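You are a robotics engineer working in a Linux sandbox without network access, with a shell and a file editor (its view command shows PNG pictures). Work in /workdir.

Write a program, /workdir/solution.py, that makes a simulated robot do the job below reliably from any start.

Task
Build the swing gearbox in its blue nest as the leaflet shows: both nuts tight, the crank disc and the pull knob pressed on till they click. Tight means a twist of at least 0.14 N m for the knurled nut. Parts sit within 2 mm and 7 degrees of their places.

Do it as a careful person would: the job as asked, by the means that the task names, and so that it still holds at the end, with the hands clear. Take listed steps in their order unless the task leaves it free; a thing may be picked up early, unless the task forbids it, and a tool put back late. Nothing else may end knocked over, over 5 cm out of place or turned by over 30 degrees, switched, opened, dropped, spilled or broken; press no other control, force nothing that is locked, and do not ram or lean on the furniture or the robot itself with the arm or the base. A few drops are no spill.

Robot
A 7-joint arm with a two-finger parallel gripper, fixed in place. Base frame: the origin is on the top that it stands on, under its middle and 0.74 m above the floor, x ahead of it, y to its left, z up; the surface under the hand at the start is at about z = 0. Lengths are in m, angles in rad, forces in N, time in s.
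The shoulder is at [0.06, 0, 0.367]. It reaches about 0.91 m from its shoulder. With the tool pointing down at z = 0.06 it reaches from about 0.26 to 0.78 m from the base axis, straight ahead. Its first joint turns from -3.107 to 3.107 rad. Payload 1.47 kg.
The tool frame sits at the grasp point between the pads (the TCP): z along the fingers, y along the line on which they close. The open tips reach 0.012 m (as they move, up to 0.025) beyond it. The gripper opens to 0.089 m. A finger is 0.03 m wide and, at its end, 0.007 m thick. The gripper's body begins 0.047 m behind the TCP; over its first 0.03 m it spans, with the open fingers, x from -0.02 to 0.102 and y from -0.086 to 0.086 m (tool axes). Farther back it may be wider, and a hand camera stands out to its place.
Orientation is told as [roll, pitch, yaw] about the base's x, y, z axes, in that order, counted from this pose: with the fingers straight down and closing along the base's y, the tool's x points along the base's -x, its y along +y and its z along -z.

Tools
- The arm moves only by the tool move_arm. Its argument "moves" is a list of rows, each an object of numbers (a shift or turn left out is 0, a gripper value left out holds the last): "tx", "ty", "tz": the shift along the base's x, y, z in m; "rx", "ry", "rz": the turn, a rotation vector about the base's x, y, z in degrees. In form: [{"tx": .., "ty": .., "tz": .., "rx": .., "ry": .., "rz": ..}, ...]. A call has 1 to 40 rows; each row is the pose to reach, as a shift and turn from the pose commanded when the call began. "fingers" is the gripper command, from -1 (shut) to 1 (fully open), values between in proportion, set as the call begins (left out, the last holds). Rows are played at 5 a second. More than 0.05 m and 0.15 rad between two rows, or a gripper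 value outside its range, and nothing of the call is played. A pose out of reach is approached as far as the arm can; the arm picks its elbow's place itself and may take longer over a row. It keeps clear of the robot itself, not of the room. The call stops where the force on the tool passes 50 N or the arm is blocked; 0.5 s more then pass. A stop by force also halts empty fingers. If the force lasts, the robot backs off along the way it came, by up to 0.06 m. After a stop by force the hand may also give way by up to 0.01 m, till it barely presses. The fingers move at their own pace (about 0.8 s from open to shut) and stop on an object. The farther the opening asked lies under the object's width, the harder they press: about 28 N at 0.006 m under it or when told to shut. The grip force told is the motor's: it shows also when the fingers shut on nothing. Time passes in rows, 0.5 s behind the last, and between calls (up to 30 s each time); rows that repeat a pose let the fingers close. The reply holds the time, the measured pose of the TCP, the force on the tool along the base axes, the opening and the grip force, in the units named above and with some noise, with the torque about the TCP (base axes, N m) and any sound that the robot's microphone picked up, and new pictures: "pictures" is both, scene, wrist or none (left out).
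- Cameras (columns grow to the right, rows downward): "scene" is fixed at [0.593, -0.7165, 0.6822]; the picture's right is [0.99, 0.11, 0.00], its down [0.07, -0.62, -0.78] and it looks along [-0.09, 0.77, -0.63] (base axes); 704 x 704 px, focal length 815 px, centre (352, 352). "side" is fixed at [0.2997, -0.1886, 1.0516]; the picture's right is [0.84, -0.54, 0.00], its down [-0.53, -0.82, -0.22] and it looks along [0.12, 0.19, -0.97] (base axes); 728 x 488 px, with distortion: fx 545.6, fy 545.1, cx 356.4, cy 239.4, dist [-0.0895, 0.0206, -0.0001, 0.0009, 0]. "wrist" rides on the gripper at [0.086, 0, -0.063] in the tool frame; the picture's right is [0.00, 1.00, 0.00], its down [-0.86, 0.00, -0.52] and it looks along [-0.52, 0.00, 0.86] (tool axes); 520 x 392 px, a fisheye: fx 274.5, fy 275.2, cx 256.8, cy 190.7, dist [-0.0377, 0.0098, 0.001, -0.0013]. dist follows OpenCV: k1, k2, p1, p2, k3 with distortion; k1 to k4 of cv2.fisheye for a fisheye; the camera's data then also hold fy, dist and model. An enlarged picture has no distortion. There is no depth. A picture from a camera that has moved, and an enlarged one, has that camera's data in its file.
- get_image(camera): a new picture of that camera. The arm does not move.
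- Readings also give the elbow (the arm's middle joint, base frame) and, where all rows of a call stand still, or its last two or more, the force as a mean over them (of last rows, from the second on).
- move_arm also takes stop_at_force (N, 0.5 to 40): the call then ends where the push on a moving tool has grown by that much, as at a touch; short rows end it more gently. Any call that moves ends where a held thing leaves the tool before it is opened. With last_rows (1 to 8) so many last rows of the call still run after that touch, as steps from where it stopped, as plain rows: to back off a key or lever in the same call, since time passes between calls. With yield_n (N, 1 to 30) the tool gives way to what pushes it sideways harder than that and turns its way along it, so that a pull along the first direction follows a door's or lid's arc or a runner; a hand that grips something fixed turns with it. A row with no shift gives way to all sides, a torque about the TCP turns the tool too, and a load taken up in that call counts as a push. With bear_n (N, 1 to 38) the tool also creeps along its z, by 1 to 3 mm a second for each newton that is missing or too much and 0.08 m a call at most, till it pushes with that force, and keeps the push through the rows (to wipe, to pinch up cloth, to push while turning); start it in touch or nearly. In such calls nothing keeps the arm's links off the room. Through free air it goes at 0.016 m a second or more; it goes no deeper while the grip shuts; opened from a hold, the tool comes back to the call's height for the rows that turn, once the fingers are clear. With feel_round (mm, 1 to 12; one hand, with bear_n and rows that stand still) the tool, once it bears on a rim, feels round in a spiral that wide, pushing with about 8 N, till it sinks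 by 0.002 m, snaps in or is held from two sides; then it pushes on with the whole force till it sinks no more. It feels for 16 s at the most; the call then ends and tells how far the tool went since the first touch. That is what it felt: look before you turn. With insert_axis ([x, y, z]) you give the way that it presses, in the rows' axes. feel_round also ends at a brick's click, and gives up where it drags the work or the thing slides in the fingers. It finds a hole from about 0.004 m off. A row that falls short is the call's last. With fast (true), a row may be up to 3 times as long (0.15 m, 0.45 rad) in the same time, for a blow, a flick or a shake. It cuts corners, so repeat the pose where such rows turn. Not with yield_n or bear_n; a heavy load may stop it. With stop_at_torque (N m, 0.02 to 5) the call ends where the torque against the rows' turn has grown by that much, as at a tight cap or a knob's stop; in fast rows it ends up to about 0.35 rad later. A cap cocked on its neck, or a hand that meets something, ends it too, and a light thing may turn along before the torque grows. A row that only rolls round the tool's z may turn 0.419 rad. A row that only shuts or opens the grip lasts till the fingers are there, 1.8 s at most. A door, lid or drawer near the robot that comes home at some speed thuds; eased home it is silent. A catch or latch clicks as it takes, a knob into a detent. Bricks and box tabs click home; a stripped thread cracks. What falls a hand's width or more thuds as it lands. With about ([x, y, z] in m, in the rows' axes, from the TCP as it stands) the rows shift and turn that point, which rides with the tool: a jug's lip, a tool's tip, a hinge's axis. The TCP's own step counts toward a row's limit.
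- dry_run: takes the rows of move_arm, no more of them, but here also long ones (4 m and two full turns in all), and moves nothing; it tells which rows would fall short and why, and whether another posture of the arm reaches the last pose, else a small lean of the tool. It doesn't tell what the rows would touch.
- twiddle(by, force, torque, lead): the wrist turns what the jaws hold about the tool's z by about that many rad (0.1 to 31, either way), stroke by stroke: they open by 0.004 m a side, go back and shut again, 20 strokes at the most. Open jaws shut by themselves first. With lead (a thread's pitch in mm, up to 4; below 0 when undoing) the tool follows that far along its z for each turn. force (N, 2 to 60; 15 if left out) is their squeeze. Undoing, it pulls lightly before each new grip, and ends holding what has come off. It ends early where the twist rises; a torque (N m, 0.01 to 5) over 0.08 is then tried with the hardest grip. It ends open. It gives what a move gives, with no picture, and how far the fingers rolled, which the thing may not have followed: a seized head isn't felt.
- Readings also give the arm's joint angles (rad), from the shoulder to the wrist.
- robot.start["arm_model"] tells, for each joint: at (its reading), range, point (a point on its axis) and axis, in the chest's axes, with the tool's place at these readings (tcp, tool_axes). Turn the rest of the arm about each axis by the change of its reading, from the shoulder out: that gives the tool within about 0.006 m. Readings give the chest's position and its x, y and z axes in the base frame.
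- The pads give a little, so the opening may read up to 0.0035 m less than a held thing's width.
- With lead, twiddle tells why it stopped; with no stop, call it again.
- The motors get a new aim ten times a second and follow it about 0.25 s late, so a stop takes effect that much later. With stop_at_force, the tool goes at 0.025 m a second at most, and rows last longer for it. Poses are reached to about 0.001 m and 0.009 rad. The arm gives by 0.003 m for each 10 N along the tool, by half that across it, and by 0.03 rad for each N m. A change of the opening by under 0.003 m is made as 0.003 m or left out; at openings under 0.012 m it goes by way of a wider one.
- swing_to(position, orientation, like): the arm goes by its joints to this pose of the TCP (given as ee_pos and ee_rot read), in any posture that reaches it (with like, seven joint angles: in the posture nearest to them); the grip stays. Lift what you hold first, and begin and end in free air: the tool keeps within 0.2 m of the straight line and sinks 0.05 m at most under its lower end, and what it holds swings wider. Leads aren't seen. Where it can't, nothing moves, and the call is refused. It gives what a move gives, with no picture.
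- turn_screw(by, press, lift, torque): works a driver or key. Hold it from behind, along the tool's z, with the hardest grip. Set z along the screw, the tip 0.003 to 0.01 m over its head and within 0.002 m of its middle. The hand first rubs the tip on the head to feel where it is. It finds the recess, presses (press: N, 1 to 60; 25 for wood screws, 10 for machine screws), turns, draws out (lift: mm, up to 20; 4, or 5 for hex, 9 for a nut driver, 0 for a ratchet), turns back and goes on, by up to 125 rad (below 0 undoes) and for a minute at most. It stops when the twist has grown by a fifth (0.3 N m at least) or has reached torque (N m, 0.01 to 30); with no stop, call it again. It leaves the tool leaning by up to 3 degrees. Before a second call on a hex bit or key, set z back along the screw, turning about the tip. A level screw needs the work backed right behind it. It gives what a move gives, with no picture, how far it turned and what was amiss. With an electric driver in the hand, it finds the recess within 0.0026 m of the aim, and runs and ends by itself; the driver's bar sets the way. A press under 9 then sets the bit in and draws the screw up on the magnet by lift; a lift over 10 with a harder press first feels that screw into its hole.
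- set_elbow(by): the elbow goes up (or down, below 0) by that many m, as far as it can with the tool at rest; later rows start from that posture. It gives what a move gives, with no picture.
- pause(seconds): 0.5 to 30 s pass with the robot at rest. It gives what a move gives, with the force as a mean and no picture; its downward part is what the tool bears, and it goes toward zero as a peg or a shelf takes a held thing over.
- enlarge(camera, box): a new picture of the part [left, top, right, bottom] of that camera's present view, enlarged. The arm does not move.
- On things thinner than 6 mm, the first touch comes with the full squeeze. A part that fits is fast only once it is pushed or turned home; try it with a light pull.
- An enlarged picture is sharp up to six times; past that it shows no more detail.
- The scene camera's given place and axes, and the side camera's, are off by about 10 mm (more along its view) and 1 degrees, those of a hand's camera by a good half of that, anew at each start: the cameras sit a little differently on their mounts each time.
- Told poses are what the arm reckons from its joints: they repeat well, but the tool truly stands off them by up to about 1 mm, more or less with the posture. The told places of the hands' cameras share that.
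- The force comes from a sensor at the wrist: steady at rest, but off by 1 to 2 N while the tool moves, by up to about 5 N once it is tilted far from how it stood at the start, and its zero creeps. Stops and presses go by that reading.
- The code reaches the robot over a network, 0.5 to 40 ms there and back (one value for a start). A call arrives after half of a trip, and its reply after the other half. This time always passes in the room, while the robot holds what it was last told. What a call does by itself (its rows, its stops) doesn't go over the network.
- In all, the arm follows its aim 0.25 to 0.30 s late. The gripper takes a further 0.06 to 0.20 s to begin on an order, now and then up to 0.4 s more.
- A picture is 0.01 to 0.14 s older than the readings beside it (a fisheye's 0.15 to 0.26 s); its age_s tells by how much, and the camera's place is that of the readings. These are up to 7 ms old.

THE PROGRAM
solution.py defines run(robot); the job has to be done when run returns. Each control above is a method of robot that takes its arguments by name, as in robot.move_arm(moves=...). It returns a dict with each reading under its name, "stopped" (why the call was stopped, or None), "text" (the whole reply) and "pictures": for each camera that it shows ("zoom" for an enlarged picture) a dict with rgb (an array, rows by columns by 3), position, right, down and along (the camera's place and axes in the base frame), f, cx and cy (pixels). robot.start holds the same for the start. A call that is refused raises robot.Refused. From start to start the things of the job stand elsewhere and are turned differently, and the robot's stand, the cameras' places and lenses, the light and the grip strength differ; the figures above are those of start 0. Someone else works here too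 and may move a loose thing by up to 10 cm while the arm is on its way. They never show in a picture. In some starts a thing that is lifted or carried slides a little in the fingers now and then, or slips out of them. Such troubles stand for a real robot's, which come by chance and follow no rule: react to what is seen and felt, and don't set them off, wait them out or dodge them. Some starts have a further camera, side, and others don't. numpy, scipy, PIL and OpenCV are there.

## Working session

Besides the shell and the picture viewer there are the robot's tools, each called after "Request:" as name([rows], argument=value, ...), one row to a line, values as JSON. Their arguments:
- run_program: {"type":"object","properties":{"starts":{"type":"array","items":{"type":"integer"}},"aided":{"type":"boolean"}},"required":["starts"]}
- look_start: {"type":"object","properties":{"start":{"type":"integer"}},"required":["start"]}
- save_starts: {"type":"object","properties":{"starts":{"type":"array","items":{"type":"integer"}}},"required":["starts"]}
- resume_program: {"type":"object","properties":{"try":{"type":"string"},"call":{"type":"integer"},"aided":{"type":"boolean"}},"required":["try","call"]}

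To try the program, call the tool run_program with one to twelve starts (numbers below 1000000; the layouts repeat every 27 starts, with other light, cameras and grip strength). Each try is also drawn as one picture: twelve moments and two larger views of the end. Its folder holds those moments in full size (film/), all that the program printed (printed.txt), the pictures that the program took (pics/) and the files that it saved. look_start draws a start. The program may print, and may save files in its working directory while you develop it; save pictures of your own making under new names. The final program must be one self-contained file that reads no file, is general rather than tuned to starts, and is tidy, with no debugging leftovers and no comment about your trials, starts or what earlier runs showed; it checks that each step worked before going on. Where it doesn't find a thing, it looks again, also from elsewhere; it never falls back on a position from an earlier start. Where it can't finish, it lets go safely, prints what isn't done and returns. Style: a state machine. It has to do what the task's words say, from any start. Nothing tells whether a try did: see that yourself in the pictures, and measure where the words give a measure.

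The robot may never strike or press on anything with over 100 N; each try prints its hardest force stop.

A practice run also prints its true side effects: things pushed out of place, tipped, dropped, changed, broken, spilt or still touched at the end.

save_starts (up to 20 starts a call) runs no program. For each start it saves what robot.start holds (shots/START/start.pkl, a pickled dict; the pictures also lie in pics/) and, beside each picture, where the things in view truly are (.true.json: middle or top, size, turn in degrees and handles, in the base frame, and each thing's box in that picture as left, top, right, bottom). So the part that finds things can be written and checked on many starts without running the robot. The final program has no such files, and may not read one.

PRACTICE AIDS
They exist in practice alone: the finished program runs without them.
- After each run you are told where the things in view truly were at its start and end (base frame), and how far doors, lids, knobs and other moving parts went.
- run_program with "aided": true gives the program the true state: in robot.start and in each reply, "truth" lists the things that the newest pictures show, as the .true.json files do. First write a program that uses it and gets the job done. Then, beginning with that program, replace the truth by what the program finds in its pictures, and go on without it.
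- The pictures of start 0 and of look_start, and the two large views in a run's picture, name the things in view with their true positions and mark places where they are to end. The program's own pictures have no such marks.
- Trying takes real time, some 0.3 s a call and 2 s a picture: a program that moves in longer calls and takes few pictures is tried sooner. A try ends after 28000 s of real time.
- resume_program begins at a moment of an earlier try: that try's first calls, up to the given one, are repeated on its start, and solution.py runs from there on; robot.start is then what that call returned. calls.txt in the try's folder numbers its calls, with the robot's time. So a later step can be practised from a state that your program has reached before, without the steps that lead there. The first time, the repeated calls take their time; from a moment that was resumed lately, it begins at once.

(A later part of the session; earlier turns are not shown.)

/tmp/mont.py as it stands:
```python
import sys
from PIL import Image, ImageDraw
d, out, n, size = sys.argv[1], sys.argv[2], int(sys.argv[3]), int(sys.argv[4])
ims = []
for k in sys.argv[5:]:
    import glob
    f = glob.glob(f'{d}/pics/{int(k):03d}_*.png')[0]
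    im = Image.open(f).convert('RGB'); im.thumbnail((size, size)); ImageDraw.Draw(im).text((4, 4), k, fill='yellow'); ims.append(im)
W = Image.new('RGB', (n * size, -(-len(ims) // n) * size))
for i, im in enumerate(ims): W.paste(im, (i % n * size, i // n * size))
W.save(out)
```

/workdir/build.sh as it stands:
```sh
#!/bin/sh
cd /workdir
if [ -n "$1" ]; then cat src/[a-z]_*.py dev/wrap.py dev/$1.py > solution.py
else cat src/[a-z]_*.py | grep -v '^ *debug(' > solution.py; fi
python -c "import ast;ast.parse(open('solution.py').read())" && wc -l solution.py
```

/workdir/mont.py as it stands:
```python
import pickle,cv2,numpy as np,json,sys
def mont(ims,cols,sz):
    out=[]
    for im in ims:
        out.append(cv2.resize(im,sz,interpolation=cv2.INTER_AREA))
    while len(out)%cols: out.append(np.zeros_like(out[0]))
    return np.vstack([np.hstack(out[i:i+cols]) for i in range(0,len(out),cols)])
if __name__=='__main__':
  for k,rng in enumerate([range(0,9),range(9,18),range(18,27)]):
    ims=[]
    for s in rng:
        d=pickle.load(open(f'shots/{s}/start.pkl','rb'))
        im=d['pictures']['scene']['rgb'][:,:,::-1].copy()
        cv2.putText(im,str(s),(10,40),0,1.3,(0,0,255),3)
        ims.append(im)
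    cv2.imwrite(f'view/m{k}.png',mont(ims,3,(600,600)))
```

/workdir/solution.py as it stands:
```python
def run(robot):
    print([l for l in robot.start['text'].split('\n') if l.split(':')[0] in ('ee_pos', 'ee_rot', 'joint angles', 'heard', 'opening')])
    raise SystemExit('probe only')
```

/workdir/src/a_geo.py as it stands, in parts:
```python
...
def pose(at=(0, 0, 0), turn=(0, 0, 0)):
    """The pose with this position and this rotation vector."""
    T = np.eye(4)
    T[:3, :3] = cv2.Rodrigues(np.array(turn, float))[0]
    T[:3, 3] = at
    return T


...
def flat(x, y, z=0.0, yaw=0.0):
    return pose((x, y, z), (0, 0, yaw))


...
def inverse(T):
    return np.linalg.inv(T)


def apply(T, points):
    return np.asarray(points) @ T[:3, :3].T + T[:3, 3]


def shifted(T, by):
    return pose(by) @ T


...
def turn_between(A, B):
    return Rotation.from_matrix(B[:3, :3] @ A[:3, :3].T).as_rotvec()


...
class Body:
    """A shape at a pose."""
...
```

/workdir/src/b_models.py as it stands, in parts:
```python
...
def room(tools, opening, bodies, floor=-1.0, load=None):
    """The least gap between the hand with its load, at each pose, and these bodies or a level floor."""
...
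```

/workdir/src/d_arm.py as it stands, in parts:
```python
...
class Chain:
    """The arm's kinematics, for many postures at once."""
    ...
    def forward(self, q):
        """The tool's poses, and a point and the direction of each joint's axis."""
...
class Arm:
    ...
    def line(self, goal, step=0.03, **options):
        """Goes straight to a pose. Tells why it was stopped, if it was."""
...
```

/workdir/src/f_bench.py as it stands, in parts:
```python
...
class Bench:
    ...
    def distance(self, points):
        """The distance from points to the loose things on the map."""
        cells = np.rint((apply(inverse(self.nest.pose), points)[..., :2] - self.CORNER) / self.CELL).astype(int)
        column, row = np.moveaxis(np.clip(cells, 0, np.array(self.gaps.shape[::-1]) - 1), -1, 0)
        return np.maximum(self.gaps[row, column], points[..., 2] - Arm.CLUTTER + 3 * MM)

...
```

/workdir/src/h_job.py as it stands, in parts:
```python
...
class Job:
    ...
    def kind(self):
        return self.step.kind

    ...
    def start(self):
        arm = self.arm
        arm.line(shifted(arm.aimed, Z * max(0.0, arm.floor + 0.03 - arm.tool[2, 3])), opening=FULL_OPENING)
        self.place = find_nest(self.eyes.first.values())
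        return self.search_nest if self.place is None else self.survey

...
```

```bash
cd /workdir && ./build.sh; cat src/b_models.py; sed -n '/^class Shape/,$p' src/a_geo.py
```

```text
2022 solution.py


# ---------------------------------------------------------------- the things

# The plate's frame: origin on the bench under its middle, x along it away from the worm.
PINS = {'white': (-26, 0), 'idler': (0, 0), 'crank': (26, 0)}
STUDS = [(-9, -21.5), (47, 19)]
CRADLE_X, PLATE_TOP, PIN_TOP, STUD_TOP, COVER_TOP = -44.8, 14, 29.2, 47, 39

NEST = Shape(piece(0, 7.6, size=(171.4, 85.7)), piece(7.6, 15.95, size=(140.4, 82.5)),
             piece(8, 15.95, size=(118.5, 60.4), hole=True))
PLATE = Shape(piece(8, PLATE_TOP, 5.8, size=(115.6, 57.5)),
              *[p for at in PINS.values() for p in (piece(PLATE_TOP, PIN_TOP - 1, 2, at=at),
                                                    piece(PIN_TOP - 1, PIN_TOP, 2, top=1, at=at))],
              *[p for at in STUDS for p in (piece(PLATE_TOP, STUD_TOP - 1, 2.45, at=at),
                                            piece(STUD_TOP - 1, STUD_TOP, 2.45, top=1.45, at=at))],
              *[piece(PLATE_TOP, 25.4, size=(12.8, 4), at=(CRADLE_X, y)) for y in (-14.8, 14.8)],
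              *[piece(25.4, 32.4, size=(3, 4), at=(CRADLE_X + x, y)) for x in (-4.9, 4.9) for y in (-14.8, 14.8)])
RACK_POSTS = Shape(*[piece(6, 24, size=(12.8, 4), at=(-170, -60 + y)) for y in (-14.8, 14.8)])
RACKS = Shape(piece(0, 6, size=(180, 52), at=(-220, 50)), piece(0, 6, size=(48, 52), at=(-170, -60)),
              *[piece(6, 21, 2, at=(-220 + x, 50)) for x in (-57, 0, 57)], *RACK_POSTS.pieces)
WORKSPACE = Shape(piece(-80, 0, size=(124, 66)))
THREAD_PITCH = 0.8
TORQUE = 0.19                                   # N m, with a margin over the 0.14 that makes a nut tight
# The leaflet's frame: origin in the middle of its foot, y towards its back, where the bench ends.
LEAFLET = Body(Shape(piece(-2, 0, size=(420, 297), at=(0, 148.5))), pose(turn=X * 63.2 * DEG))
LEAFLET_BACK = Shape(piece(0, 4, size=(420, 193), at=(0, 96.5)), piece(0, 200, size=(300, 80), at=(0, 150)))
WALLS = Shape(piece(0, 1500, size=(200, 1600), at=(-700, 0)), piece(0, 1500, size=(1800, 200), at=(0, 500)))
ROBOT = [Body(Shape(piece(55, 100, size=(274, 344), at=(0, 50)), piece(0, 60, 100)), pose()),
         Body(Shape(piece(100, 112, 63, at=(60, 0)), piece(100, 430, 50, at=(60, 0))), pose()),
         Body(Shape(piece(100, 1200, 30, at=(-105, 168))), pose())]


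def mouth(r):
    """The rim of the bore in a part's underside."""
    return piece(0.2, 0.3, r)


WORM = Shape(piece(-21, -11, 2.4), piece(11, 21, 2.4), piece(-12.2, 12.2, 4.2, crisp=False))
CRANK = Shape(piece(0.2, 4.7, 18.9), piece(4.7, 17.8, 5.95), piece(17.8, 25.4, 4.5), piece(25.4, 33.2, 3),
              piece(33.2, 34, 3, top=2.3), mouth(2.3))
IDLER = Shape(piece(0.2, 7, 6.6), piece(7, 9.9, 17.95), piece(9.9, 19, 5.85), piece(15, 19, 2.1, hole=True),
              mouth(2.3))
WHITE = Shape(piece(0.2, 11.5, 8.25), piece(11.5, 18, 14.05), piece(18, 25.5, 4.5), piece(25.5, 35.3, 3),
              piece(35.3, 36.1, 3, top=2.3), mouth(2.3))
COVER = Shape(piece(0, 25, 6.2, size=(116, 58)), piece(25, 26.4, size=(12, 24), at=(-47, 0)),
              *[piece(22.5, 25, 4.9, at=PINS[name], hole=True) for name in ('white', 'crank')],
              *[piece(22.5, 25, 2.8, at=at, hole=True) for at in STUDS])
LABEL = Body(Shape(COVER.pieces[1]), pose(PLATE_TOP * MM * Z))      # the cover's red label, in the plate's frame
ON_LABEL = np.array([(-47, y, 26.4) for y in (-8, 0, 8)]) * MM      # points on it, in the cover's frame
NUT = Shape(piece(0.1, 3.3, 5.5), piece(3.3, 12, 8.35), piece(0, 12, 2.8, hole=True))
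KNOB = Shape(piece(0.2, 8.8, 6), piece(8.8, 11, 7.5, top=9.5, crisp=False), piece(11, 18, 9.5),
             piece(18, 20, 9.5, top=7.5), mouth(3.3))
DISC = Shape(piece(0.2, 9.5, 12.5), piece(9.5, 11, 12.5, top=11), piece(11, 18, 2, at=(7.5, 0), crisp=False),
             mouth(3.3))
CRANK_PIN = Shape(piece(17.4, 18, 2, top=1.5, at=(7.5, 0)))         # its top alone, as its flank mirrors the disc


def fingertip(opening):
    """How far the fingertips reach beyond the tool's origin."""
    return np.sqrt(0.055 ** 2 - (opening / 2 - 0.009) ** 2) - 0.0299


def fingers_shape(opening):
    """The ends of the fingers, exactly enough to measure by, in the tool's frame."""
    half, tip = opening / 2 / MM, fingertip(opening) / MM - 1.2
    return Shape(*[piece(tip - length, tip, size=(29.1, thick), at=(0, side * (half + out)))
                   for side in (-1, 1) for length, thick, out in [(15, 4.8, 5.2), (40, 2.8, 1.4)]])


def hand_shape(opening):
    """The parts of the hand that can hide things from its camera, in the tool's frame."""
    half, tip = opening / 2 / MM, fingertip(opening) / MM
    pieces = [piece(-110, -47, size=(42, 104))]
    for side in (-1, 1):
        pieces += [piece(tip - 17, tip - 1, size=(32, 7), at=(0, side * (half + 3.5))),
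                   piece(tip - 50, tip - 17, size=(32, 13), at=(0, side * (half + 6.5))),
                   piece(tip - 66, tip - 48, size=(38, 26), at=(0, side * (half + 15))),
                   piece(tip - 95, tip - 64, size=(38, 42), at=(0, side * (half + 22)))]
    return Shape(*pieces)


def hand_balls(opening):
    """Balls (x, y, z, radius) that cover the hand, in the tool's frame."""
    half, tip = opening / 2 / MM, fingertip(opening) / MM
    balls = [(x, side * (half + out), tip, 0) for x in (-14.5, 14.5) for side in (-1, 1) for out in (0, 7)]
    for back, out, radius, xs in [(3.5, 3.5, 3.5, (-12, -8, -4, 0, 4, 8, 12)), (10, 3.5, 3.5, (-12.5, -6, 0, 6, 12.5)),
                                  (22, 6, 6, (-11, -4, 4, 11)), (34, 6, 6, (-11, 0, 11)), (46, 7, 7, (-10, 10)),
                                  (58, 15, 13, (-7, 7)), (74, 37 - 0.21 * half, 14, (-6, 6))]:
        balls += [(x, side * (half + out), tip - back, radius) for x in xs for side in (-1, 1)]
    balls += [(0, y, -69, 23) for y in (-28, 0, 28)] + [(0, y, -100, 37) for y in (-20, 20)]
    balls += [(0, 0, -140, 48), (0, 0, -175, 57), (0, 0, -215, 50), (87, 0, -66, 23), (60, 0, -95, 14),
              (-47, 0, -93, 26), (-47, 0, -122, 26)]
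    return np.array(balls) * MM


def room(tools, opening, bodies, floor=-1.0, load=None):
    """The least gap between the hand with its load, at each pose, and these bodies or a level floor."""
    tools, balls = np.asarray(tools), hand_balls(opening)
    if load is not None:
        points = load.points[::max(1, len(load.points) // 50)]
        balls = np.vstack([balls, np.c_[points, np.zeros(len(points))]])
    centres = balls[:, :3] @ tools[:, :3, :3].transpose(0, 2, 1) + tools[:, None, :3, 3]
    gaps = centres[..., 2] - floor
    for body in bodies:
        gaps = np.minimum(gaps, body.distance(centres))
    return (gaps - balls[:, 3]).min(1)


@dataclass
class Grip:
    """A way to hold a part. The point pinched and the tool's pose are in the part's frame."""
    width: float
    middle: np.ndarray
    tool: np.ndarray
    pitch: float
    cost: float


PITCHES = (0, 3, 8, 14, 22, 32, 45, 60, 75, 90, 105, 120, 135)
SLIDES = (0, 6, 11)                             # how far from the middle of the pads a part is pinched
CORNERS = (*SLIDES, 12.8)


def either_way(values):
    return sorted({sign * value for value in values for sign in (1, -1)})


def grips(shape, width, height, length, reach, cost=0.0, turn=(0, 0, 0), pitches=PITCHES, slides=SLIDES):
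    """The grips that pinch a part along an upright line of this length, with the tips about reach past its middle."""
    middle, tip = pose(height * MM * Z, turn), fingertip(width * MM)
    line = apply(middle, np.outer(np.linspace(-0.5, 0.5, 21) * length * MM, Z))
    wider = [Body(Shape(piece(z0, z1, r)), pose()) for r, _, z0, z1 in shape.pieces[:, 4:8] / MM
             if r > width / 2 + 0.5 and not any(turn)]
    found = []
    for pitch, slide, share in itertools.product(either_way(pitches), either_way(slides), (1, 0.55, 0.1)):
        tool = middle @ pose(turn=Y * pitch * DEG) @ DOWN @ pose((slide * MM, 0, share * reach * MM - tip))
        x, _, z = apply(inverse(tool), line).T
        covered = np.mean((np.abs(x) < 14 * MM) & (z < tip - 0.5 * MM))
        if covered > max(0.4, 3.2 / length) and room([tool], width * MM, wider)[0] > MM:
            found.append(Grip(width * MM, middle[:3, 3], tool, abs(pitch) * DEG,
                              cost + 4 * (1 - covered) + 0.5 * (1 - share) + 0.05 * abs(slide) + 0.03 * abs(pitch)))
    return found


def end_grips(shape, length, height, face, reach, cost=0.0):
    """The grips that pinch a part by its two ends, as it lies on its side."""
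    return grips(shape, length, height, face, reach, cost, X * 90 * DEG, (0,), CORNERS)


SPINS = np.array([flat(0, 0, 0, a * DEG) for a in range(0, 360, 10)])


@dataclass
class Kind:
    """A kind of part. From above it shows its colour at the height face, over this outline (a diameter, or sides)."""
    name: str
    shape: Shape
    colour: str
    face: float
    outline: tuple
    grips: list
    falls: tuple = ()                           # the tilts at which it can lie when it has fallen over
    symmetry: np.ndarray = field(default_factory=SPINS.copy)        # the turns that leave it the same to grip
    keyed: bool = False                         # whether only one of these turns is right in its seat
    rest: tuple = (0, 0, 0)                     # how it is turned when it lies as it should
    shiny: bool = False                         # whether highlights would pass for its edges

    def lying(self, place, tilt=0.0):
        """The part at rest on a level surface, with its middle over a place."""
        body = Body(self.shape, pose(turn=Y * tilt * DEG) @ pose(turn=self.rest))
        return Body(self.shape, place @ shifted(body.pose, -np.r_[body.middle[:2], body.points[:, 2].min()]))

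    def tilt(self, T):
        """How far a pose is tilted from the way the part should lie."""
        return abs(angle_between(T[:3, 2], Z) - np.linalg.norm(self.rest))


WORM_KIND = Kind('steel worm', WORM, 'grey', 4, (42, 8),
                 end_grips(WORM, 42, 0, 5, 3)
                 + grips(WORM, 8.4, 0, 10, 3, pitches=(90, 80, 70, 60, 50), slides=CORNERS)
                 + grips(WORM, 8.4, 6, 10, 3, cost=1, pitches=(90, 80, 70, 60, 50, 40, 30), slides=CORNERS)
                 + grips(WORM, 4.8, 17, 8, 2.4, cost=6, pitches=(70, 50, 40, 30), slides=CORNERS),
                 symmetry=np.vstack([SPINS, SPINS @ pose(turn=X * np.pi)]), rest=Y * 90 * DEG, shiny=True)
CRANK_KIND = Kind('black crank gear', CRANK, 'black', 4, (38,),
                  grips(CRANK, 11.9, 11.4, 12, 4.9) + grips(CRANK, 38.6, 2.7, 4.6, 1.5, cost=3)
                  + grips(CRANK, 6, 29.5, 7, 2.4, cost=12), (90, 119))
IDLER_KIND = Kind('yellow idler gear', IDLER, 'yellow', 9, (36,),
                  grips(IDLER, 12, 14.7, 8, 3.4) + grips(IDLER, 36.7, 8.2, 3.5, 4, cost=3), (32, 90, 143, 180))
WHITE_KIND = Kind('white gear', WHITE, 'white', 16, (28,),
                  grips(WHITE, 9, 22, 7, 2.4) + grips(WHITE, 28.7, 14.7, 6.5, 4, cost=3)
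                  + grips(WHITE, 6, 31.5, 7, 2.4, cost=12), (62, 90, 122))
COVER_KIND = Kind('cover', COVER, 'grey', 14, (122, 66), grips(COVER, 58, 17, 16, 8),
                  symmetry=SPINS[::18], keyed=True)
NUT_KIND = Kind('knurled nut', NUT, 'yellow', 8, (17,),
                grips(NUT, 16.7, 8, 8, 3.5) + end_grips(NUT, 12, 6, 10, 5, cost=8), (49, 90, 180))
KNOB_KIND = Kind('pull knob', KNOB, 'blue', 15, (20,),
                 grips(KNOB, 19, 14.5, 7, 4.5) + end_grips(KNOB, 20, 10, 10, 5, cost=8), (70, 90, 180))
DISC_KIND = Kind('crank disc', DISC, 'red', 7, (25,), grips(DISC, 25, 5.5, 8, 3.3), (90, -157), keyed=True)


@dataclass
class Step:
    """One step of the leaflet. Heights are in mm above the part's seat."""
    kind: Kind
    seat: np.ndarray                            # its pose in the plate's frame
    entry: float                                # where it first meets what it goes on
    landing: float = 0.0                        # where it comes to rest before it is fastened
    fastening: str = ''
    slack: float = 3.0                          # how far above its landing it may stop and yet be in
    lean: float = 25.0                          # by how many degrees the hand may lean as it seats it
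    slant: float = 1.5                          # and by how many the part itself may, where room or reach is short
    centring: bool = False                      # whether it must draw the plate to the nest's middle to clear the rim


def seat_at(place, height, turn=(0, 0, 0)):
    return pose(np.r_[place, height] * MM, turn)


STEPS = [Step(WORM_KIND, seat_at((CRADLE_X, 0), 28.2, X * 90 * DEG), 8.5, lean=45, slant=6),
         Step(CRANK_KIND, seat_at(PINS['crank'], PLATE_TOP), 15.5, slack=11),
         Step(IDLER_KIND, seat_at(PINS['idler'], PLATE_TOP), 15.5, slack=11),
         Step(WHITE_KIND, seat_at(PINS['white'], PLATE_TOP), 15.5, slack=11),
         Step(COVER_KIND, seat_at((0, 0), PLATE_TOP), 14, slack=1.7, centring=True),
         *[Step(NUT_KIND, seat_at(stud, COVER_TOP), 8, 4.7, 'screw', slack=1.7, lean=5) for stud in STUDS],
         Step(KNOB_KIND, seat_at(PINS['white'], 42), 8.5, 1, 'press'),
         Step(DISC_KIND, seat_at(PINS['crank'], 40.2), 8.3, 1, 'press')]
class Shape:
    """A rigid thing: the union of its pieces, less those that are holes."""

    def __init__(self, *pieces):
        self.pieces = np.array(pieces)
        self.hole, self.crisp = self.pieces[:, 8:].T > 0
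        rims = [[self.rim(p, p[4], p[6]), self.rim(p, p[5], p[7])] for p in self.pieces]
        self.hulls = [np.vstack([low[0], high[0]]) for (low, high), p in zip(rims, self.pieces) if not p[8]]
        crisp_rims = itertools.chain(*itertools.compress(rims, self.crisp))
        self.rim_points, self.rim_tangents = map(np.vstack, zip(*crisp_rims))
        self.points = np.vstack(self.hulls)
        self.low, self.high = self.points.min(0), self.points.max(0)
        self.middle = (self.low + self.high) / 2
        self.radius = np.linalg.norm(self.points - self.middle, axis=1).max()

    @staticmethod
    def rim(p, r, z):
        """Points and tangents round a piece's outline."""
        step = max(1.2 * MM, (4 * (p[2] + p[3]) + 2 * np.pi * r) / 130)
        points, tangents = [], []
        for k, sign in enumerate([(1, 1), (-1, 1), (-1, -1), (1, -1)]):
            corner = np.r_[p[:2] + p[2:4] * sign, z]
            count = max(3, round(np.pi / 2 * r / step)) if r > 0 else 0
            for a in (k + (np.arange(count) + 0.5) / max(count, 1)) * np.pi / 2:
                points.append(corner + r * np.array([np.cos(a), np.sin(a), 0]))
                tangents.append([-np.sin(a), np.cos(a), 0])
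            a = (k + 1) * np.pi / 2
            normal, tangent = np.array([np.cos(a), np.sin(a), 0]), np.array([-np.sin(a), np.cos(a), 0])
            length = 2 * p[2 + k % 2]
            for s in np.linspace(0, length, int(np.ceil(length / step)) + 1)[:-1]:
                points.append(corner + r * normal + s * tangent)
                tangents.append(tangent)
        return np.array(points), np.array(tangents)

    def distance(self, points):
        """Signed distance from points, in the shape's axes, to its surface."""
        x, y, z = np.moveaxis(np.asarray(points, np.float32), -1, 0)
        solid, hollow = np.full(x.shape, 9.0, np.float32), -9.0
        for cx, cy, hx, hy, r0, r1, z0, z1, hole, _ in self.pieces.tolist():
            dx, dy = np.abs(x - cx) - hx, np.abs(y - cy) - hy
            side = np.hypot(np.maximum(dx, 0), np.maximum(dy, 0)) + np.minimum(np.maximum(dx, dy), 0) - r0
            if r1 != r0:
                side -= (r1 - r0) * np.clip((z - z0) / (z1 - z0), 0, 1)
            if hole:
                hollow = np.maximum(hollow, -np.maximum(side, z0 - z))
                continue
            end = np.maximum(z0 - z, z - z1)
            outside = np.hypot(np.maximum(side, 0), np.maximum(end, 0))
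            solid = np.minimum(solid, outside + np.minimum(np.maximum(side, end), 0))
        return np.maximum(solid, hollow)

    def edges(self, eye):
        """Points and tangents of the rims and of the upright outlines seen from an eye."""
        points, tangents = [self.rim_points], [self.rim_tangents]
        for p in self.pieces[self.crisp & ~self.hole]:
            s = np.linspace(0, 1, int(np.clip((p[7] - p[6]) / MM, 1, 14)) + 2)[1:-1, None]
            for sign in np.array([(1, 1), (-1, 1), (-1, -1), (1, -1)]):
                corner = p[:2] + p[2:4] * sign
                sight = eye[:2] - corner
                spread = np.arccos(min(1.0, p[4] / max(np.linalg.norm(sight), 1e-9)))
                for a in np.arctan2(sight[1], sight[0]) + np.array([-spread, spread])[:1 + (p[4] > 0)]:
                    normal = np.array([np.cos(a), np.sin(a)])
                    if p[4] == 0 or np.all(normal * sign > 0):
                        low, high = np.r_[corner + p[4] * normal, p[6]], np.r_[corner + p[5] * normal, p[7]]
                        points.append(low + s * (high - low))
                        tangents.append(np.tile(unit(high - low), (len(s), 1)))
        return np.vstack(points), np.vstack(tangents)

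    def hides(self, points, eye, slack):
        """Which points have the shape, grown by slack, between them and the eye."""
        way = eye - points
        length = np.linalg.norm(way, axis=1)
        way = way / length[:, None] + 1e-9
        a, b = (self.low - slack - points) / way, (self.high + slack - points) / way
        enter, leave = np.maximum(np.minimum(a, b).max(1), 0), np.minimum(np.maximum(a, b).min(1), length)
        hidden = leave > enter
        steps = np.r_[np.geomspace(0.004, 0.12, 9), np.linspace(0.16, 0.98, 17)]
        t = enter[hidden, None] + (leave - enter)[hidden, None] * steps
        hidden[hidden] = (self.distance(points[hidden, None] + t[..., None] * way[hidden, None]) < slack).any(1)
        return hidden


@dataclass
class Body:
    """A shape at a pose."""
    shape: Shape
    pose: np.ndarray

    def distance(self, points):
        return self.shape.distance(apply(inverse(self.pose), points))

    @property
    def middle(self):
        return apply(self.pose, self.shape.middle)

    @property
    def points(self):
        return apply(self.pose, self.shape.points)
```

```bash
cd /workdir && cp dev/probe.py.txt solution.py
```

```text
(no output)
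```

Request:
resume_program(try="056_start521", call=121)

```text
start 521: the program crashed; ended at 171 s after 0 calls; force stops 0; side effects: gb lid is still touched; picture: runs/060_start521/film.png
truly, at the start (base frame, m): crank gear middle [0.345, -0.054, 0.017], turned 98.0 degrees; idler gear middle [0.271, -0.323, 0.01], turned -135.0 degrees; worm gear middle [0.39, 0.102, 0.018], turned -179.0 degrees; steel worm middle [0.21, -0.316, 0.004], turned -152.0 degrees; gearbox cover middle [0.305, -0.45, 0.014], turned -170.0 degrees; knurled nut middle [0.053, -0.285, 0.006], turned -108.0 degrees; knurled nut middle [0.173, -0.469, 0.006], turned 171.0 degrees; crank disc middle [0.285, -0.066, 0.009], turned 39.0 degrees; pull knob middle [0.037, -0.333, 0.01], turned 142.0 degrees; gearbox plate middle [0.204, -0.142, 0.028], turned -94.0 degrees
truly, at the end (base frame, m): crank gear middle [0.202, -0.168, 0.031], turned 67.0 degrees; idler gear middle [0.204, -0.143, 0.024], turned -155.0 degrees; worm gear middle [0.205, -0.116, 0.032], turned -49.0 degrees; steel worm middle [0.207, -0.098, 0.028], turned -94.0 degrees; gearbox cover middle [0.204, -0.143, 0.068], turned -95.0 degrees; knurled nut middle [0.053, -0.285, 0.006], turned -108.0 degrees; knurled nut middle [0.173, -0.469, 0.006], turned 171.0 degrees; crank disc middle [0.285, -0.066, 0.009], turned 39.0 degrees; pull knob middle [0.037, -0.333, 0.01], turned 142.0 degrees; gearbox plate middle [0.204, -0.142, 0.028], turned -94.0 degrees; gearbox leaflet middle [0.49, -0.147, 0.133], turned -94.0 degrees
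[]
probe only
```

```bash
cd /workdir && ./build.sh; ls runs/060_start521 runs/060_start521/film runs/056_start521/film; ls runs/060_start521/pics | tail -4; sed -n 117,124p runs/056_start521/calls.txt; tail -4 runs/060_start521/calls.txt
```

```text
2022 solution.py
runs/056_start521/film:
00_0s.png
01_32s.png
02_55s.png
03_79s.png
04_104s.png
05_135s.png
06_180s.png
07_226s.png
08_280s.png
09_350s.png
10_437s.png
11_516s.png

runs/060_start521:
calls.txt
film
film.png
pics
printed.txt
solution.py

runs/060_start521/film:
00_166s.png
01_166s.png
02_166s.png
03_166s.png
04_166s.png
05_166s.png
06_171s.png
07_171s.png
08_171s.png
09_171s.png
10_171s.png
11_171s.png
147_zoom.json
147_zoom.png
117 165.8 s move_arm
118 168.1 s move_arm
119 170.4 s swing_to
120 171.4 s pause
121 171.4 s enlarge
122 171.6 s enlarge
123 172.6 s move_arm
124 173.5 s move_arm
118 168.1 s move_arm
119 170.4 s swing_to
120 171.4 s pause
121 171.4 s enlarge
```

```bash
cd /workdir && cat dev/base.py | head -30; cat py; sed -n 1,25p dev/t_497.py; ls shots | head -3
```

```text
import numpy as np, cv2, pickle, time
from scipy.spatial.transform import Rotation as Rot
DOWN=np.diag([-1.,1.,-1.])
def wrap(a): return (a+np.pi)%(2*np.pi)-np.pi
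def rz(a): return Rot.from_rotvec([0,0,a]).as_matrix()
def ry(a): return Rot.from_rotvec([0,a,0]).as_matrix()
def rx(a): return Rot.from_rotvec([a,0,0]).as_matrix()
def down(yaw): return rz(yaw)@DOWN
def rpy_of(R): return Rot.from_matrix(R@DOWN.T).as_euler('xyz')
def R_of(rpy): return Rot.from_euler('xyz',rpy).as_matrix()@DOWN
class Kin:
    def __init__(s,start):
        m=start['arm_model']; s.at=np.array(m['at']); s.rng=np.array(m['range'])
        c=np.array(start['chest position'])
        s.pt=np.array(m['point'])+c; s.ax=np.array(m['axis']); s.ax/=np.linalg.norm(s.ax,axis=1)[:,None]
        s.tcp=np.array(m['tcp'])+c; s.R=np.array(m['tool_axes']).T
    def fk(s,q):
        R=np.eye(3); t=np.zeros(3); P=[];A=[]
        for i in range(7):
            P.append(R@s.pt[i]+t); A.append(R@s.ax[i])
            Q=Rot.from_rotvec(s.ax[i]*(q[i]-s.at[i])).as_matrix()
            t=R@(s.pt[i]-Q@s.pt[i])+t; R=R@Q
        return R@s.tcp+t,R@s.R,np.array(P),np.array(A)
    def ik(s,p,R):
        az=np.arctan2(p[1],p[0]-0.06); yaw=rpy_of(R)[2]
        q=np.array([az,0.2,0,1.9,0,1.0,wrap(az-yaw+np.pi)])
        free=[0,1,3,4,5,6]
        for _ in range(100):
            x,Q,P,A=s.fk(q)
            e=np.r_[p-x,0.3*Rot.from_matrix(R@Q.T).as_rotvec()]
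#!/bin/sh
OMP_NUM_THREADS=1 PYTHONPATH=/workdir:$PYTHONPATH exec python "$@"
from dev.t_mc import *
j=job_for(R('051_start497')); k=WORM_KIND; part=k.lying(flat(0.093,-0.116,0,20*DEG)); a=j.arm; print(part.pose[:3,2])
out=[]
for g in k.grips:
    goals=part.pose@k.symmetry@g.tool; op=g.width+.009
    goals=goals[(goals[:,2,2]<-0.1)&(room(goals,g.width,[],0.)>0.0007)&(room(goals,op,[],0.)>0.0007)]
    if not len(goals): continue
    r=room(goals,op,ROBOT)
    for T,x in zip(goals,r):
        if x>0.0:
            w,q,s=a.chain.postures([T]); B=hand_balls(op); d=ROBOT[0].distance(apply(T,B[:,:3]))-B[:,3]
            out.append((round(x*1000,1),g.width,round(np.arccos(-T[2,2])/DEG),int(d.argmin()),round(room([T],op,j.bench.fixtures())[0]*1000,1),len(w),np.round(s,1),q[:1]))
for o in sorted(out,key=lambda o:-o[0])[:12]: print(*o)
P=j.planner.pickings(STEPS[0],part,[]); print(len(P))
for g,w in P[:6]: print(g.width,round(w.cost,1),w.q,w.before[:3,3],a.arm_room(w.q[None]),route(a,a.q,w.q) is not None)
g=[g for g in k.grips if g.width>.04]
for g in g:
    goals=part.pose@k.symmetry@g.tool
    for T in goals[(room(goals,.051,ROBOT)>0.004)&(room(goals,g.width,[],0.)>0.0007)&(goals[:,2,2]<-0.1)]:
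        B=a.cleared([T],-T[:3,2],0.051,None)[0]; w,q,s=a.chain.postures([T]); ab,m=a.chain.solve([B]*len(q),q)
        print(room(np.linspace(T,B,6),0.051,j.bench.fixtures())*1000,room(np.linspace(T,B,6),0.051,ROBOT)*1000,a.arm_room(q),a.arm_room(ab),m)
0
1
10
```

Request:
save_starts(starts=[521,524])

```text
shots/521: start.pkl, pics/000_scene.true.json, pics/000_wrist.true.json, pics/000_side.true.json
shots/524: start.pkl, pics/000_scene.true.json, pics/000_wrist.true.json, pics/000_side.true.json
```

```bash
cd /workdir && cat dev/t_mc.py; cat > dev/t_521.py <<'E'
from dev.t_mc import *
st=pickle.load(open('shots/521/start.pkl','rb')); c=Chain(st)
a=np.array([-1.396, 1.028, 0.518, 1.34, 2.634, -0.89, -0.955]); b=np.array([-1.319, 0.29, 0.562, 2.621, 2.789, -0.325, -1.927])
T=c.forward(np.linspace(a,b,16))[0]
load=Body(COVER,inverse(T[0])@flat(.305,-.45,.059-.0132,-170*DEG))
P=flat(.204,-.142,0,-94*DEG); W=[Body(PLATE,P)]+[Body(s.kind.shape,P@s.seat) for s in STEPS[:4]]
for t in T:
    p=apply(t,load.points); print(t[:3,3], round(p[:,2].min()*1000,1), round(min(w.distance(p).min() for w in W)*1000,1))
E
./py -m dev.t_521
```

```text
from dev.cache import *
import os
def cases():
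    if os.path.exists('dev/mc.pkl'): return pickle.load(open('dev/mc.pkl','rb'))
    lay={}
    for p in good_runs('01','02','03','047'): lay[int(p.split('_start')[1][:-1])%27]=p
    rnd=np.random.default_rng(1); out=[]
    for l,p in sorted(lay.items()):
        trim,nest,plate,leaf=pickle.load(open(p+'cal.pkl','rb')); first=[]
        for n,k,r in loadp(p)[:25]:
            for t in r.get('truth') or []:
                if t['name'] in KN and all(np.linalg.norm(np.array(t['centre'])-o['centre'])>0.003 for o in first) and sum(o['name']==t['name'] for o in first)<1+('nut' in t['name']): first.append(t)
        for t in first:
            k=KN[t['name']]; m=0
            for _ in range(300):
                a=rnd.uniform(0,2*np.pi); c=np.array(t['centre'][:2])+rnd.uniform(0.05,0.1)*np.r_[np.cos(a),np.sin(a)]
                P=k.lying(flat(*c,0,t['yaw']*DEG)).points[::4]*[1,1,0]+0.002*Z
                if min(b.distance(P).min() for b in (Body(NEST,nest),Body(RACKS,nest),Body(LEAFLET_BACK,leaf),ROBOT[0]))<0.015: continue
                out.append((l,p,t['name'],c,t['yaw'])); m+=1
                if m==12: break
    pickle.dump(out,open('dev/mc.pkl','wb')); return out
def job_for(p):
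    trim,nest,plate,leaf=pickle.load(open(p+'cal.pkl','rb')); j,V=setup2(p); j.arm.floor=0.04; j.arm.work=[Body(WORKSPACE,shifted(nest,0.05*Z))]; return j
if __name__=='__main__':
    C=cases(); cur=None; bad=[]
    for l,p,name,c,yaw in C:
        if p!=cur: cur=p; j=job_for(p)
        k=KN[name]; n=[s.kind for s in STEPS].index(k) if False else next(i for i,s in enumerate(STEPS) if s.kind is k); build_to(j.bench,n)
        g=np.r_[c,0]; ped=max(abs(c[0])-.137,abs(c[1]-.05)-.172); Rr=np.linalg.norm(c-SHOULDER[:2]); lf=j.arm.furniture[1].distance(g+0.002*Z)
        if ped>0.07 and Rr<0.7 and lf>0.07: continue
        part=k.lying(flat(*c,0,yaw*DEG))
        if not j.planner.pickings(STEPS[n],part,[],[],waived=2.5*MM): bad.append((l,p,name,c,yaw)); print(l,name,c*1000,yaw,'ped %.0f R %.0f leaf %.0f'%(ped*1000,Rr*1000,lf*1000),flush=True)
    print(len(bad),len(C)); pickle.dump(bad,open('dev/mc_bad.pkl','wb'))
[ 0.29 -0.45  0.08] 45.8 232.2
[ 0.3  -0.43  0.08] 48.5 219.4
[ 0.3  -0.42  0.08] 50.9 204.9
[ 0.31 -0.4   0.08] 53.0 189.0
[ 0.31 -0.38  0.09] 54.7 171.8
[ 0.31 -0.36  0.09] 56.1 153.6
[ 0.31 -0.34  0.09] 57.2 134.7
[ 0.3  -0.32  0.09] 57.9 115.5
[ 0.3  -0.3   0.09] 58.3 95.1
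[ 0.29 -0.27  0.09] 58.4 73.6
[ 0.28 -0.25  0.09] 58.3 52.3
[ 0.27 -0.23  0.09] 57.9 31.7
[ 0.25 -0.21  0.09] 57.4 14.1
[ 0.24 -0.19  0.09] 56.7 13.1
[ 0.22 -0.17  0.09] 55.9 6.5
[ 0.2  -0.15  0.08] 55.1 9.8
```

```bash
cd /workdir && awk '{d=$2-p; p=$2; printf "%s:%s%.1f ", $1, substr($4,1,2), d} END {print ""}' runs/056_start524/calls.txt | cut -c1-900 | fold -w 220; ls runs/056_start524/pics | grep png | tr '\n' ' ' | cut -c1-420; cat > solution.py <<'E'
def run(robot):
    print([l for l in robot.start['text'].split('\n') if not l.startswith(('chest', 'elbow', 'joints all'))])
    raise SystemExit('probe only')
E
cp solution.py dev/probe.py.txt
```

```text
1:mo1.2 2:sw1.9 3:pa1.1 4:ge0.0 5:en0.0 6:mo0.8 7:sw4.4 8:pa1.0 9:ge0.0 10:en0.0 11:sw2.7 12:pa1.0 13:en0.0 14:sw4.0 15:pa1.0 16:en0.0 17:mo3.3 18:sw1.3 19:sw1.3 20:sw1.3 21:sw1.3 22:sw1.3 23:sw1.2 24:sw2.5 25:pa1.0 26:e
n0.0 27:mo1.0 28:mo2.5 29:mo2.5 30:sw1.7 31:sw1.6 32:sw1.6 33:pa1.0 34:en0.0 35:ge0.0 36:sw2.5 37:sw1.3 38:pa1.0 39:en0.0 40:sw2.9 41:sw1.1 42:pa1.0 43:en0.0 44:mo1.0 45:mo2.3 46:mo3.4 47:sw1.6 48:sw1.2 49:sw1.5 50:sw1.5
 51:sw1.3 52:sw1.5 53:pa1.0 54:en0.0 55:ge0.0 56:sw2.5 57:sw1.4 58:pa1.0 59:en0.0 60:sw3.8 61:pa1.0 62:en0.0 63:mo1.0 64:mo1.4 65:mo1.5 66:sw1.4 67:sw1.7 68:sw1.7 69:pa1.0 70:en0.0 71:ge0.0 72:sw4.3 73:pa1.0 74:en0.0 75:
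sw4.5 76:pa1.0 77:en0.0 78:sw5.1 79:pa1.1 80:en0.0 81:sw5.0 82:sw1.1 83:pa1.0 84:en0.0 85:mo3.2 86:mo2.3 87:mo2.5 88:sw1.7 89:sw1.6 90:sw1.6 91:pa1.0 92:en0.0 93:ge0.1 94:sw4.3 95:pa1.0 96:en0.0 97:sw4.4 98:pa1.0 99:en0.
0 100:sw5.2 101:pa1.
000_scene.png 000_side.png 000_wrist.png 005_wrist.png 006_zoom.png 012_wrist.png 013_zoom.png 016_zoom.png 020_zoom.png 032_zoom.png 042_zoom.png 043_wrist.png 048_zoom.png 053_zoom.png 068_zoom.png 069_wrist.png 074_zoom.png 077_zoom.png 087_zoom.png 088_wrist.png 092_zoom.png 096_zoom.png 100_zoom.png 105_zoom.png 115_zoom.png 116_wrist.png 119_zoom.png 123_zoom.png 126_zoom.png 130_zoom.png 140_zoom.png 141_wrist
```

Request:
resume_program(try="056_start524", call=28)

```text
start 524: the program crashed; ended at 37 s after 0 calls; force stops 0; side effects: none; picture: runs/062_start524/film.png
truly, at the start (base frame, m): crank gear middle [0.356, -0.019, 0.017], turned 80.0 degrees; idler gear middle [0.323, -0.244, 0.01], turned 59.0 degrees; worm gear middle [0.232, 0.167, 0.018], turned 168.0 degrees; steel worm middle [0.15, -0.177, 0.004], turned 110.0 degrees; gearbox cover middle [0.274, -0.516, 0.014], turned -125.0 degrees; knurled nut middle [0.21, -0.412, 0.006], turned 138.0 degrees; knurled nut middle [0.031, -0.229, 0.006], turned 3.0 degrees; crank disc middle [0.138, -0.291, 0.009], turned -65.0 degrees; pull knob middle [0.082, -0.388, 0.01], turned -46.0 degrees; gearbox leaflet middle [0.488, -0.153, 0.133], turned -96.0 degrees; gearbox plate middle [0.219, -0.164, 0.028], turned -97.0 degrees
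truly, at the end (base frame, m): crank gear middle [0.356, -0.019, 0.017], turned 80.0 degrees; idler gear middle [0.323, -0.244, 0.01], turned 59.0 degrees; worm gear middle [0.232, 0.167, 0.018], turned 168.0 degrees; steel worm middle [0.15, -0.177, 0.004], turned 110.0 degrees; gearbox cover middle [0.274, -0.516, 0.014], turned -125.0 degrees; knurled nut middle [0.21, -0.412, 0.006], turned 138.0 degrees; knurled nut middle [0.031, -0.229, 0.006], turned 3.0 degrees; crank disc middle [0.138, -0.291, 0.009], turned -65.0 degrees; pull knob middle [0.082, -0.388, 0.01], turned -46.0 degrees; gearbox plate middle [0.219, -0.164, 0.028], turned -97.0 degrees; gearbox leaflet middle [0.488, -0.153, 0.133], turned -96.0 degrees
['clock: 37.3', 'ee_pos: [0.1366, -0.1819, 0.0405]', 'ee_rot: [0.002, 0.527, -2.777]', 'wrist_force: [0.5, -0.4, -0.2]', 'ft_torque: [0.05, 0.05, 0.03]', 'opening: 0.0175', 'gripper_force: 0.0', 'joint angles: [-2.512, 0.829, 0.789, 2.503, 2.761, -0.34, 1.339]', "out of reach, approached as far as the arm can: row 10 (row 10: the arm would meet the robot's body; short by 0.008 m and 0.0 rad)"]
probe only
```

```bash
cd /workdir && ./build.sh; python /tmp/mont.py runs/056_start524 /tmp/m.png 3 420 20 32 48
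```

```text
2022 solution.py
```

View /tmp/m.png

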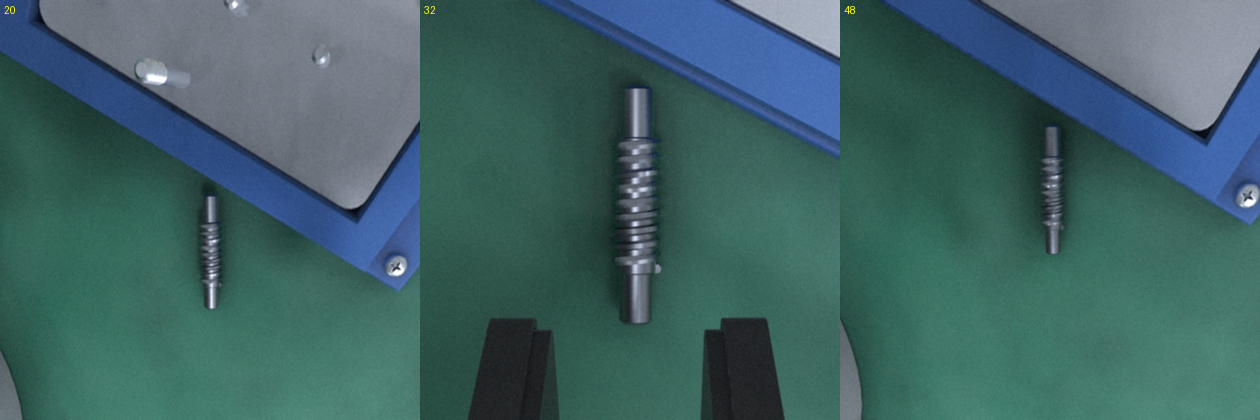

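```bash
cd /workdir && cat > dev/r13.py <<'E'
def run(robot):
    arm = Arm(robot)
    def dry(T):
        row = dict(zip(('tx', 'ty', 'tz', 'rx', 'ry', 'rz'), np.r_[T[:3, 3] - arm.aimed[:3, 3], turn_between(arm.aimed, T) / DEG].tolist()))
        t=time.time(); r = robot.dry_run(moves=[row]); return r, time.time()-t
    T0 = arm.tool.copy()
    arm.line(shifted(T0, -0.03 * T0[:3, 2]))
    goal = shifted(T0, 0.022 * T0[:3, 2])
    r,t = dry(goal); print(list(r), r['text'], t, room([T0, goal], arm.opening, ROBOT), room([T0, goal], FULL_OPENING, ROBOT))
    for d in ([0,-.005,0],[0,-.01,0],[0,-.02,0],[.02,0,0],[-.02,0,0]):
        T = shifted(goal, np.array(d)); print(d, room([T], arm.opening, ROBOT), room([T], FULL_OPENING, ROBOT), dry(T)[0]['text'][:230])
    arm.line(shifted(arm.aimed, np.array([0,-0.08,0.05])))
    for lean, yaw, z in [(0,-np.pi,0.03),(0,-np.pi,0.01),(0,-np.pi,0.05),(0,-np.pi,0.07),(0,np.pi/2,0.02),(0,-np.pi/2,0.02),(0,-2.4,0.02),(0,2.4,0.02),(0.5,-np.pi,0.02)]:
        lo, hi = -0.30, -0.12
        for _ in range(7):
            y = (lo+hi)/2; T = flat(0.08, y, z, yaw) @ pose(turn=Y*lean) @ DOWN; txt = dry(T)[0]['text']
            if 'body' in txt: hi = y; why = txt
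            else: lo = y
        print(lean, round(yaw,2), z, round(y,4), room([T], arm.opening, ROBOT), room([T], FULL_OPENING, ROBOT), why[-100:])
    raise SystemExit('probe')
E
./build.sh r13
```

```text
2080 solution.py
```

Request:
resume_program(try="056_start524", call=28)

```text
start 524: the program crashed; ended at 40 s after 71 calls; force stops 0; side effects: none; picture: runs/063_start524/film.png
truly, at the start (base frame, m): crank gear middle [0.356, -0.019, 0.017], turned 80.0 degrees; idler gear middle [0.323, -0.244, 0.01], turned 59.0 degrees; worm gear middle [0.232, 0.167, 0.018], turned 168.0 degrees; steel worm middle [0.15, -0.177, 0.004], turned 110.0 degrees; gearbox cover middle [0.274, -0.516, 0.014], turned -125.0 degrees; knurled nut middle [0.21, -0.412, 0.006], turned 138.0 degrees; knurled nut middle [0.031, -0.229, 0.006], turned 3.0 degrees; crank disc middle [0.138, -0.291, 0.009], turned -65.0 degrees; pull knob middle [0.082, -0.388, 0.01], turned -46.0 degrees; gearbox leaflet middle [0.488, -0.153, 0.133], turned -96.0 degrees; gearbox plate middle [0.219, -0.164, 0.028], turned -97.0 degrees
truly, at the end (base frame, m): crank gear middle [0.356, -0.019, 0.017], turned 80.0 degrees; idler gear middle [0.323, -0.244, 0.01], turned 59.0 degrees; worm gear middle [0.232, 0.167, 0.018], turned 168.0 degrees; steel worm middle [0.15, -0.177, 0.004], turned 110.0 degrees; gearbox cover middle [0.274, -0.516, 0.014], turned -125.0 degrees; knurled nut middle [0.21, -0.412, 0.006], turned 138.0 degrees; knurled nut middle [0.031, -0.229, 0.006], turned 3.0 degrees; crank disc middle [0.138, -0.291, 0.009], turned -65.0 degrees; pull knob middle [0.082, -0.388, 0.01], turned -46.0 degrees; gearbox plate middle [0.219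, -0.164, 0.028], turned -97.0 degrees; gearbox leaflet middle [0.488, -0.153, 0.133], turned -96.0 degrees
['stopped', 'text', 'would fall short', 'pictures'] would fall short: row 1 (row 1: the arm would meet the robot's body; short by 0.023 m and 0.0 rad; another posture of the arm reaches the last pose) 0.07573628425598145 [0.012 0.008] [-0.012 -0.016]
[0, -0.005, 0] [0.013] [-0.011] every row is in reach
[0, -0.01, 0] [0.018] [-0.006] every row is in reach
[0, -0.02, 0] [0.028] [0.004] every row is in reach
[0.02, 0, 0] [0.008] [-0.016] would fall short: row 1 (row 1: the arm would meet the robot's body; short by 0.028 m and 0.0 rad; another posture of the arm reaches the last pose)
[-0.02, 0, 0] [0.008] [-0.016] would fall short: row 1 (row 1: the arm would meet the robot's body; short by 0.02 m and 0.0 rad; another posture of the arm reaches the last pose)
0 -3.14 0.03 -0.1917 [0.012] [-0.016]  the last pose from here; it does with the tool turned by [0.262, 0.0, 0.0] rad about the base axes)
0 -3.14 0.01 -0.1861 [0.006] [-0.022]  the last pose from here; it does with the tool turned by [0.262, 0.0, 0.0] rad about the base axes)
0 -3.14 0.05 -0.1889 [0.009] [-0.006]  the last pose from here; it does with the tool turned by [0.262, 0.0, 0.0] rad about the base axes)
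0 -3.14 0.07 -0.1692 [0.005] [-0.009]  the last pose from here; it does with the tool turned by [0.262, 0.0, 0.0] rad about the base axes)
0 1.57 0.02 -0.1495 [-0.013] [-0.013]  the last pose from here; it does with the tool turned by [0.262, 0.0, 0.0] rad about the base axes)
0 -1.57 0.02 -0.2339 [0.002] [0.002] he last pose from here; it does with the tool turned by [0.192, 0.192, 0.0] rad about the base axes)
0 -2.4 0.02 -0.1973 [-0.005] [-0.005] he last pose from here; it does with the tool turned by [0.192, 0.175, 0.0] rad about the base axes)
0 2.4 0.02 -0.1777 [0.001] [-0.016] e last pose from here; it does with the tool turned by [0.192, -0.175, 0.0] rad about the base axes)
0.5 -3.14 0.02 -0.1861 [0.006] [-0.022] he last pose from here; it does with the tool turned by [0.227, 0.0, 0.122] rad about the base axes)
probe
```

```bash
cd /workdir && grep -n "free_room" src/*.py; cat dev/sub.py; cat dev/cache.py | head -40
```

```text
src/d_arm.py:232:    def free_room(self, q, opening):
src/d_arm.py:246:        tips, gaps = np.vstack(tips), self.free_room(np.vstack(legs), self.opening)
src/d_arm.py:255:        return near[np.argmax(self.free_room(near, self.opening) + self.free_room((near + q) / 2, self.opening))]
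src/d_arm.py:312:        costs[self.free_room(q, self.opening) < 0.8 * self.MARGIN] = np.inf
def sub(p,pairs):
    p='/workdir/src/'+p; s=open(p).read()
    for a,b in pairs:
        assert s.count(a)==1,(p,a,s.count(a))
        s=s.replace(a,b)
    open(p,'w').write(s)
from dev.off import *
import os
KN={'steel worm':WORM_KIND,'crank gear':CRANK_KIND,'idler gear':IDLER_KIND,'worm gear':WHITE_KIND,'gearbox cover':COVER_KIND,'knurled nut':NUT_KIND,'pull knob':KNOB_KIND,'crank disc':DISC_KIND}
def setup(p):
    """job with bench, and views; calibration is cached"""
    f=p+'cal.pkl'
    if not os.path.exists(f):
        j,V=calibrated(p); pickle.dump((j.eyes.trim,j.nest.pose,j.plate.pose,j.arm.furniture[1].pose),open(f,'wb'))
    trim,nest,plate,leaf=pickle.load(open(f,'rb'))
    L=loadp(p); j=Job(Replay(L)); j.eyes.retrim(trim,[j.eyes.lens]); V=views(L,j.eyes)
    j.arm.furniture=[Body(LEAFLET.shape,leaf@LEAFLET.pose),Body(LEAFLET_BACK,leaf),Body(WALLS,nest)]; j.arm.work,j.arm.floor=[Body(WORKSPACE,nest)],Arm.CLUTTER
    j.bench=Bench(nest,plate,j.arm.furniture); j.overview=[V[0],V[2]]; j.L=L
    return j,V
def setup2(p,allviews=True):
    trim,nest,plate,leaf=pickle.load(open(p+'cal.pkl','rb'))
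    L=loadp(p); j=Job(Replay(L)); j.eyes.retrim(trim,[j.eyes.lens])
    j.arm.furniture=[Body(LEAFLET.shape,leaf@LEAFLET.pose),Body(LEAFLET_BACK,leaf),Body(WALLS,nest)]; j.arm.work,j.arm.floor=[Body(WORKSPACE,nest)],Arm.CLUTTER
    j.bench=Bench(nest,plate,j.arm.furniture); j.L=L; j.planner=Planner(j.arm,j.bench)
    def V(i):
        j.arm.read(next(r for n,k,r in L[i::-1] if 'ee_pos' in r)); n,k,r=L[i]
        v=j.eyes.on_hand(View(next(iter(r['pictures'].values())),j.eyes.lens.mat)); v.truth=r.get('truth'); return v
    j.overview=[V(i) for i in [i for i,(n,k,r) in enumerate(L) if n=='get_image'][:2]]
    for v in j.overview: j.bench.note(v)
    return j,V
def R(s): return sorted(glob.glob(f'/workdir/runs/{s}/'))[-1]
import re
def events(p):
    """(state, step index, last picture call, line) for each line of a run's debug log"""
    call=None; state=None; done=-1
    for line in open(p+'debug.txt'):
        m=re.match(r'  #(\d+) (enlarge|get_image)',line)
        if m: call=int(m[1])
        if line.startswith('STATE'): state=line.split()[1]
        if line.startswith('STEP'): done+=1
        if line.startswith('EXTRA'): state='extra'
        yield state,done,call,line.strip()
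def build_to(b,n): b.built=[b.built[0]]+[Body(s.kind.shape,s.seat) for s in STEPS[:n]]
def tile(ims,C,S=220,labels=None):
    out=[]
    for i,im in enumerate(ims):
```

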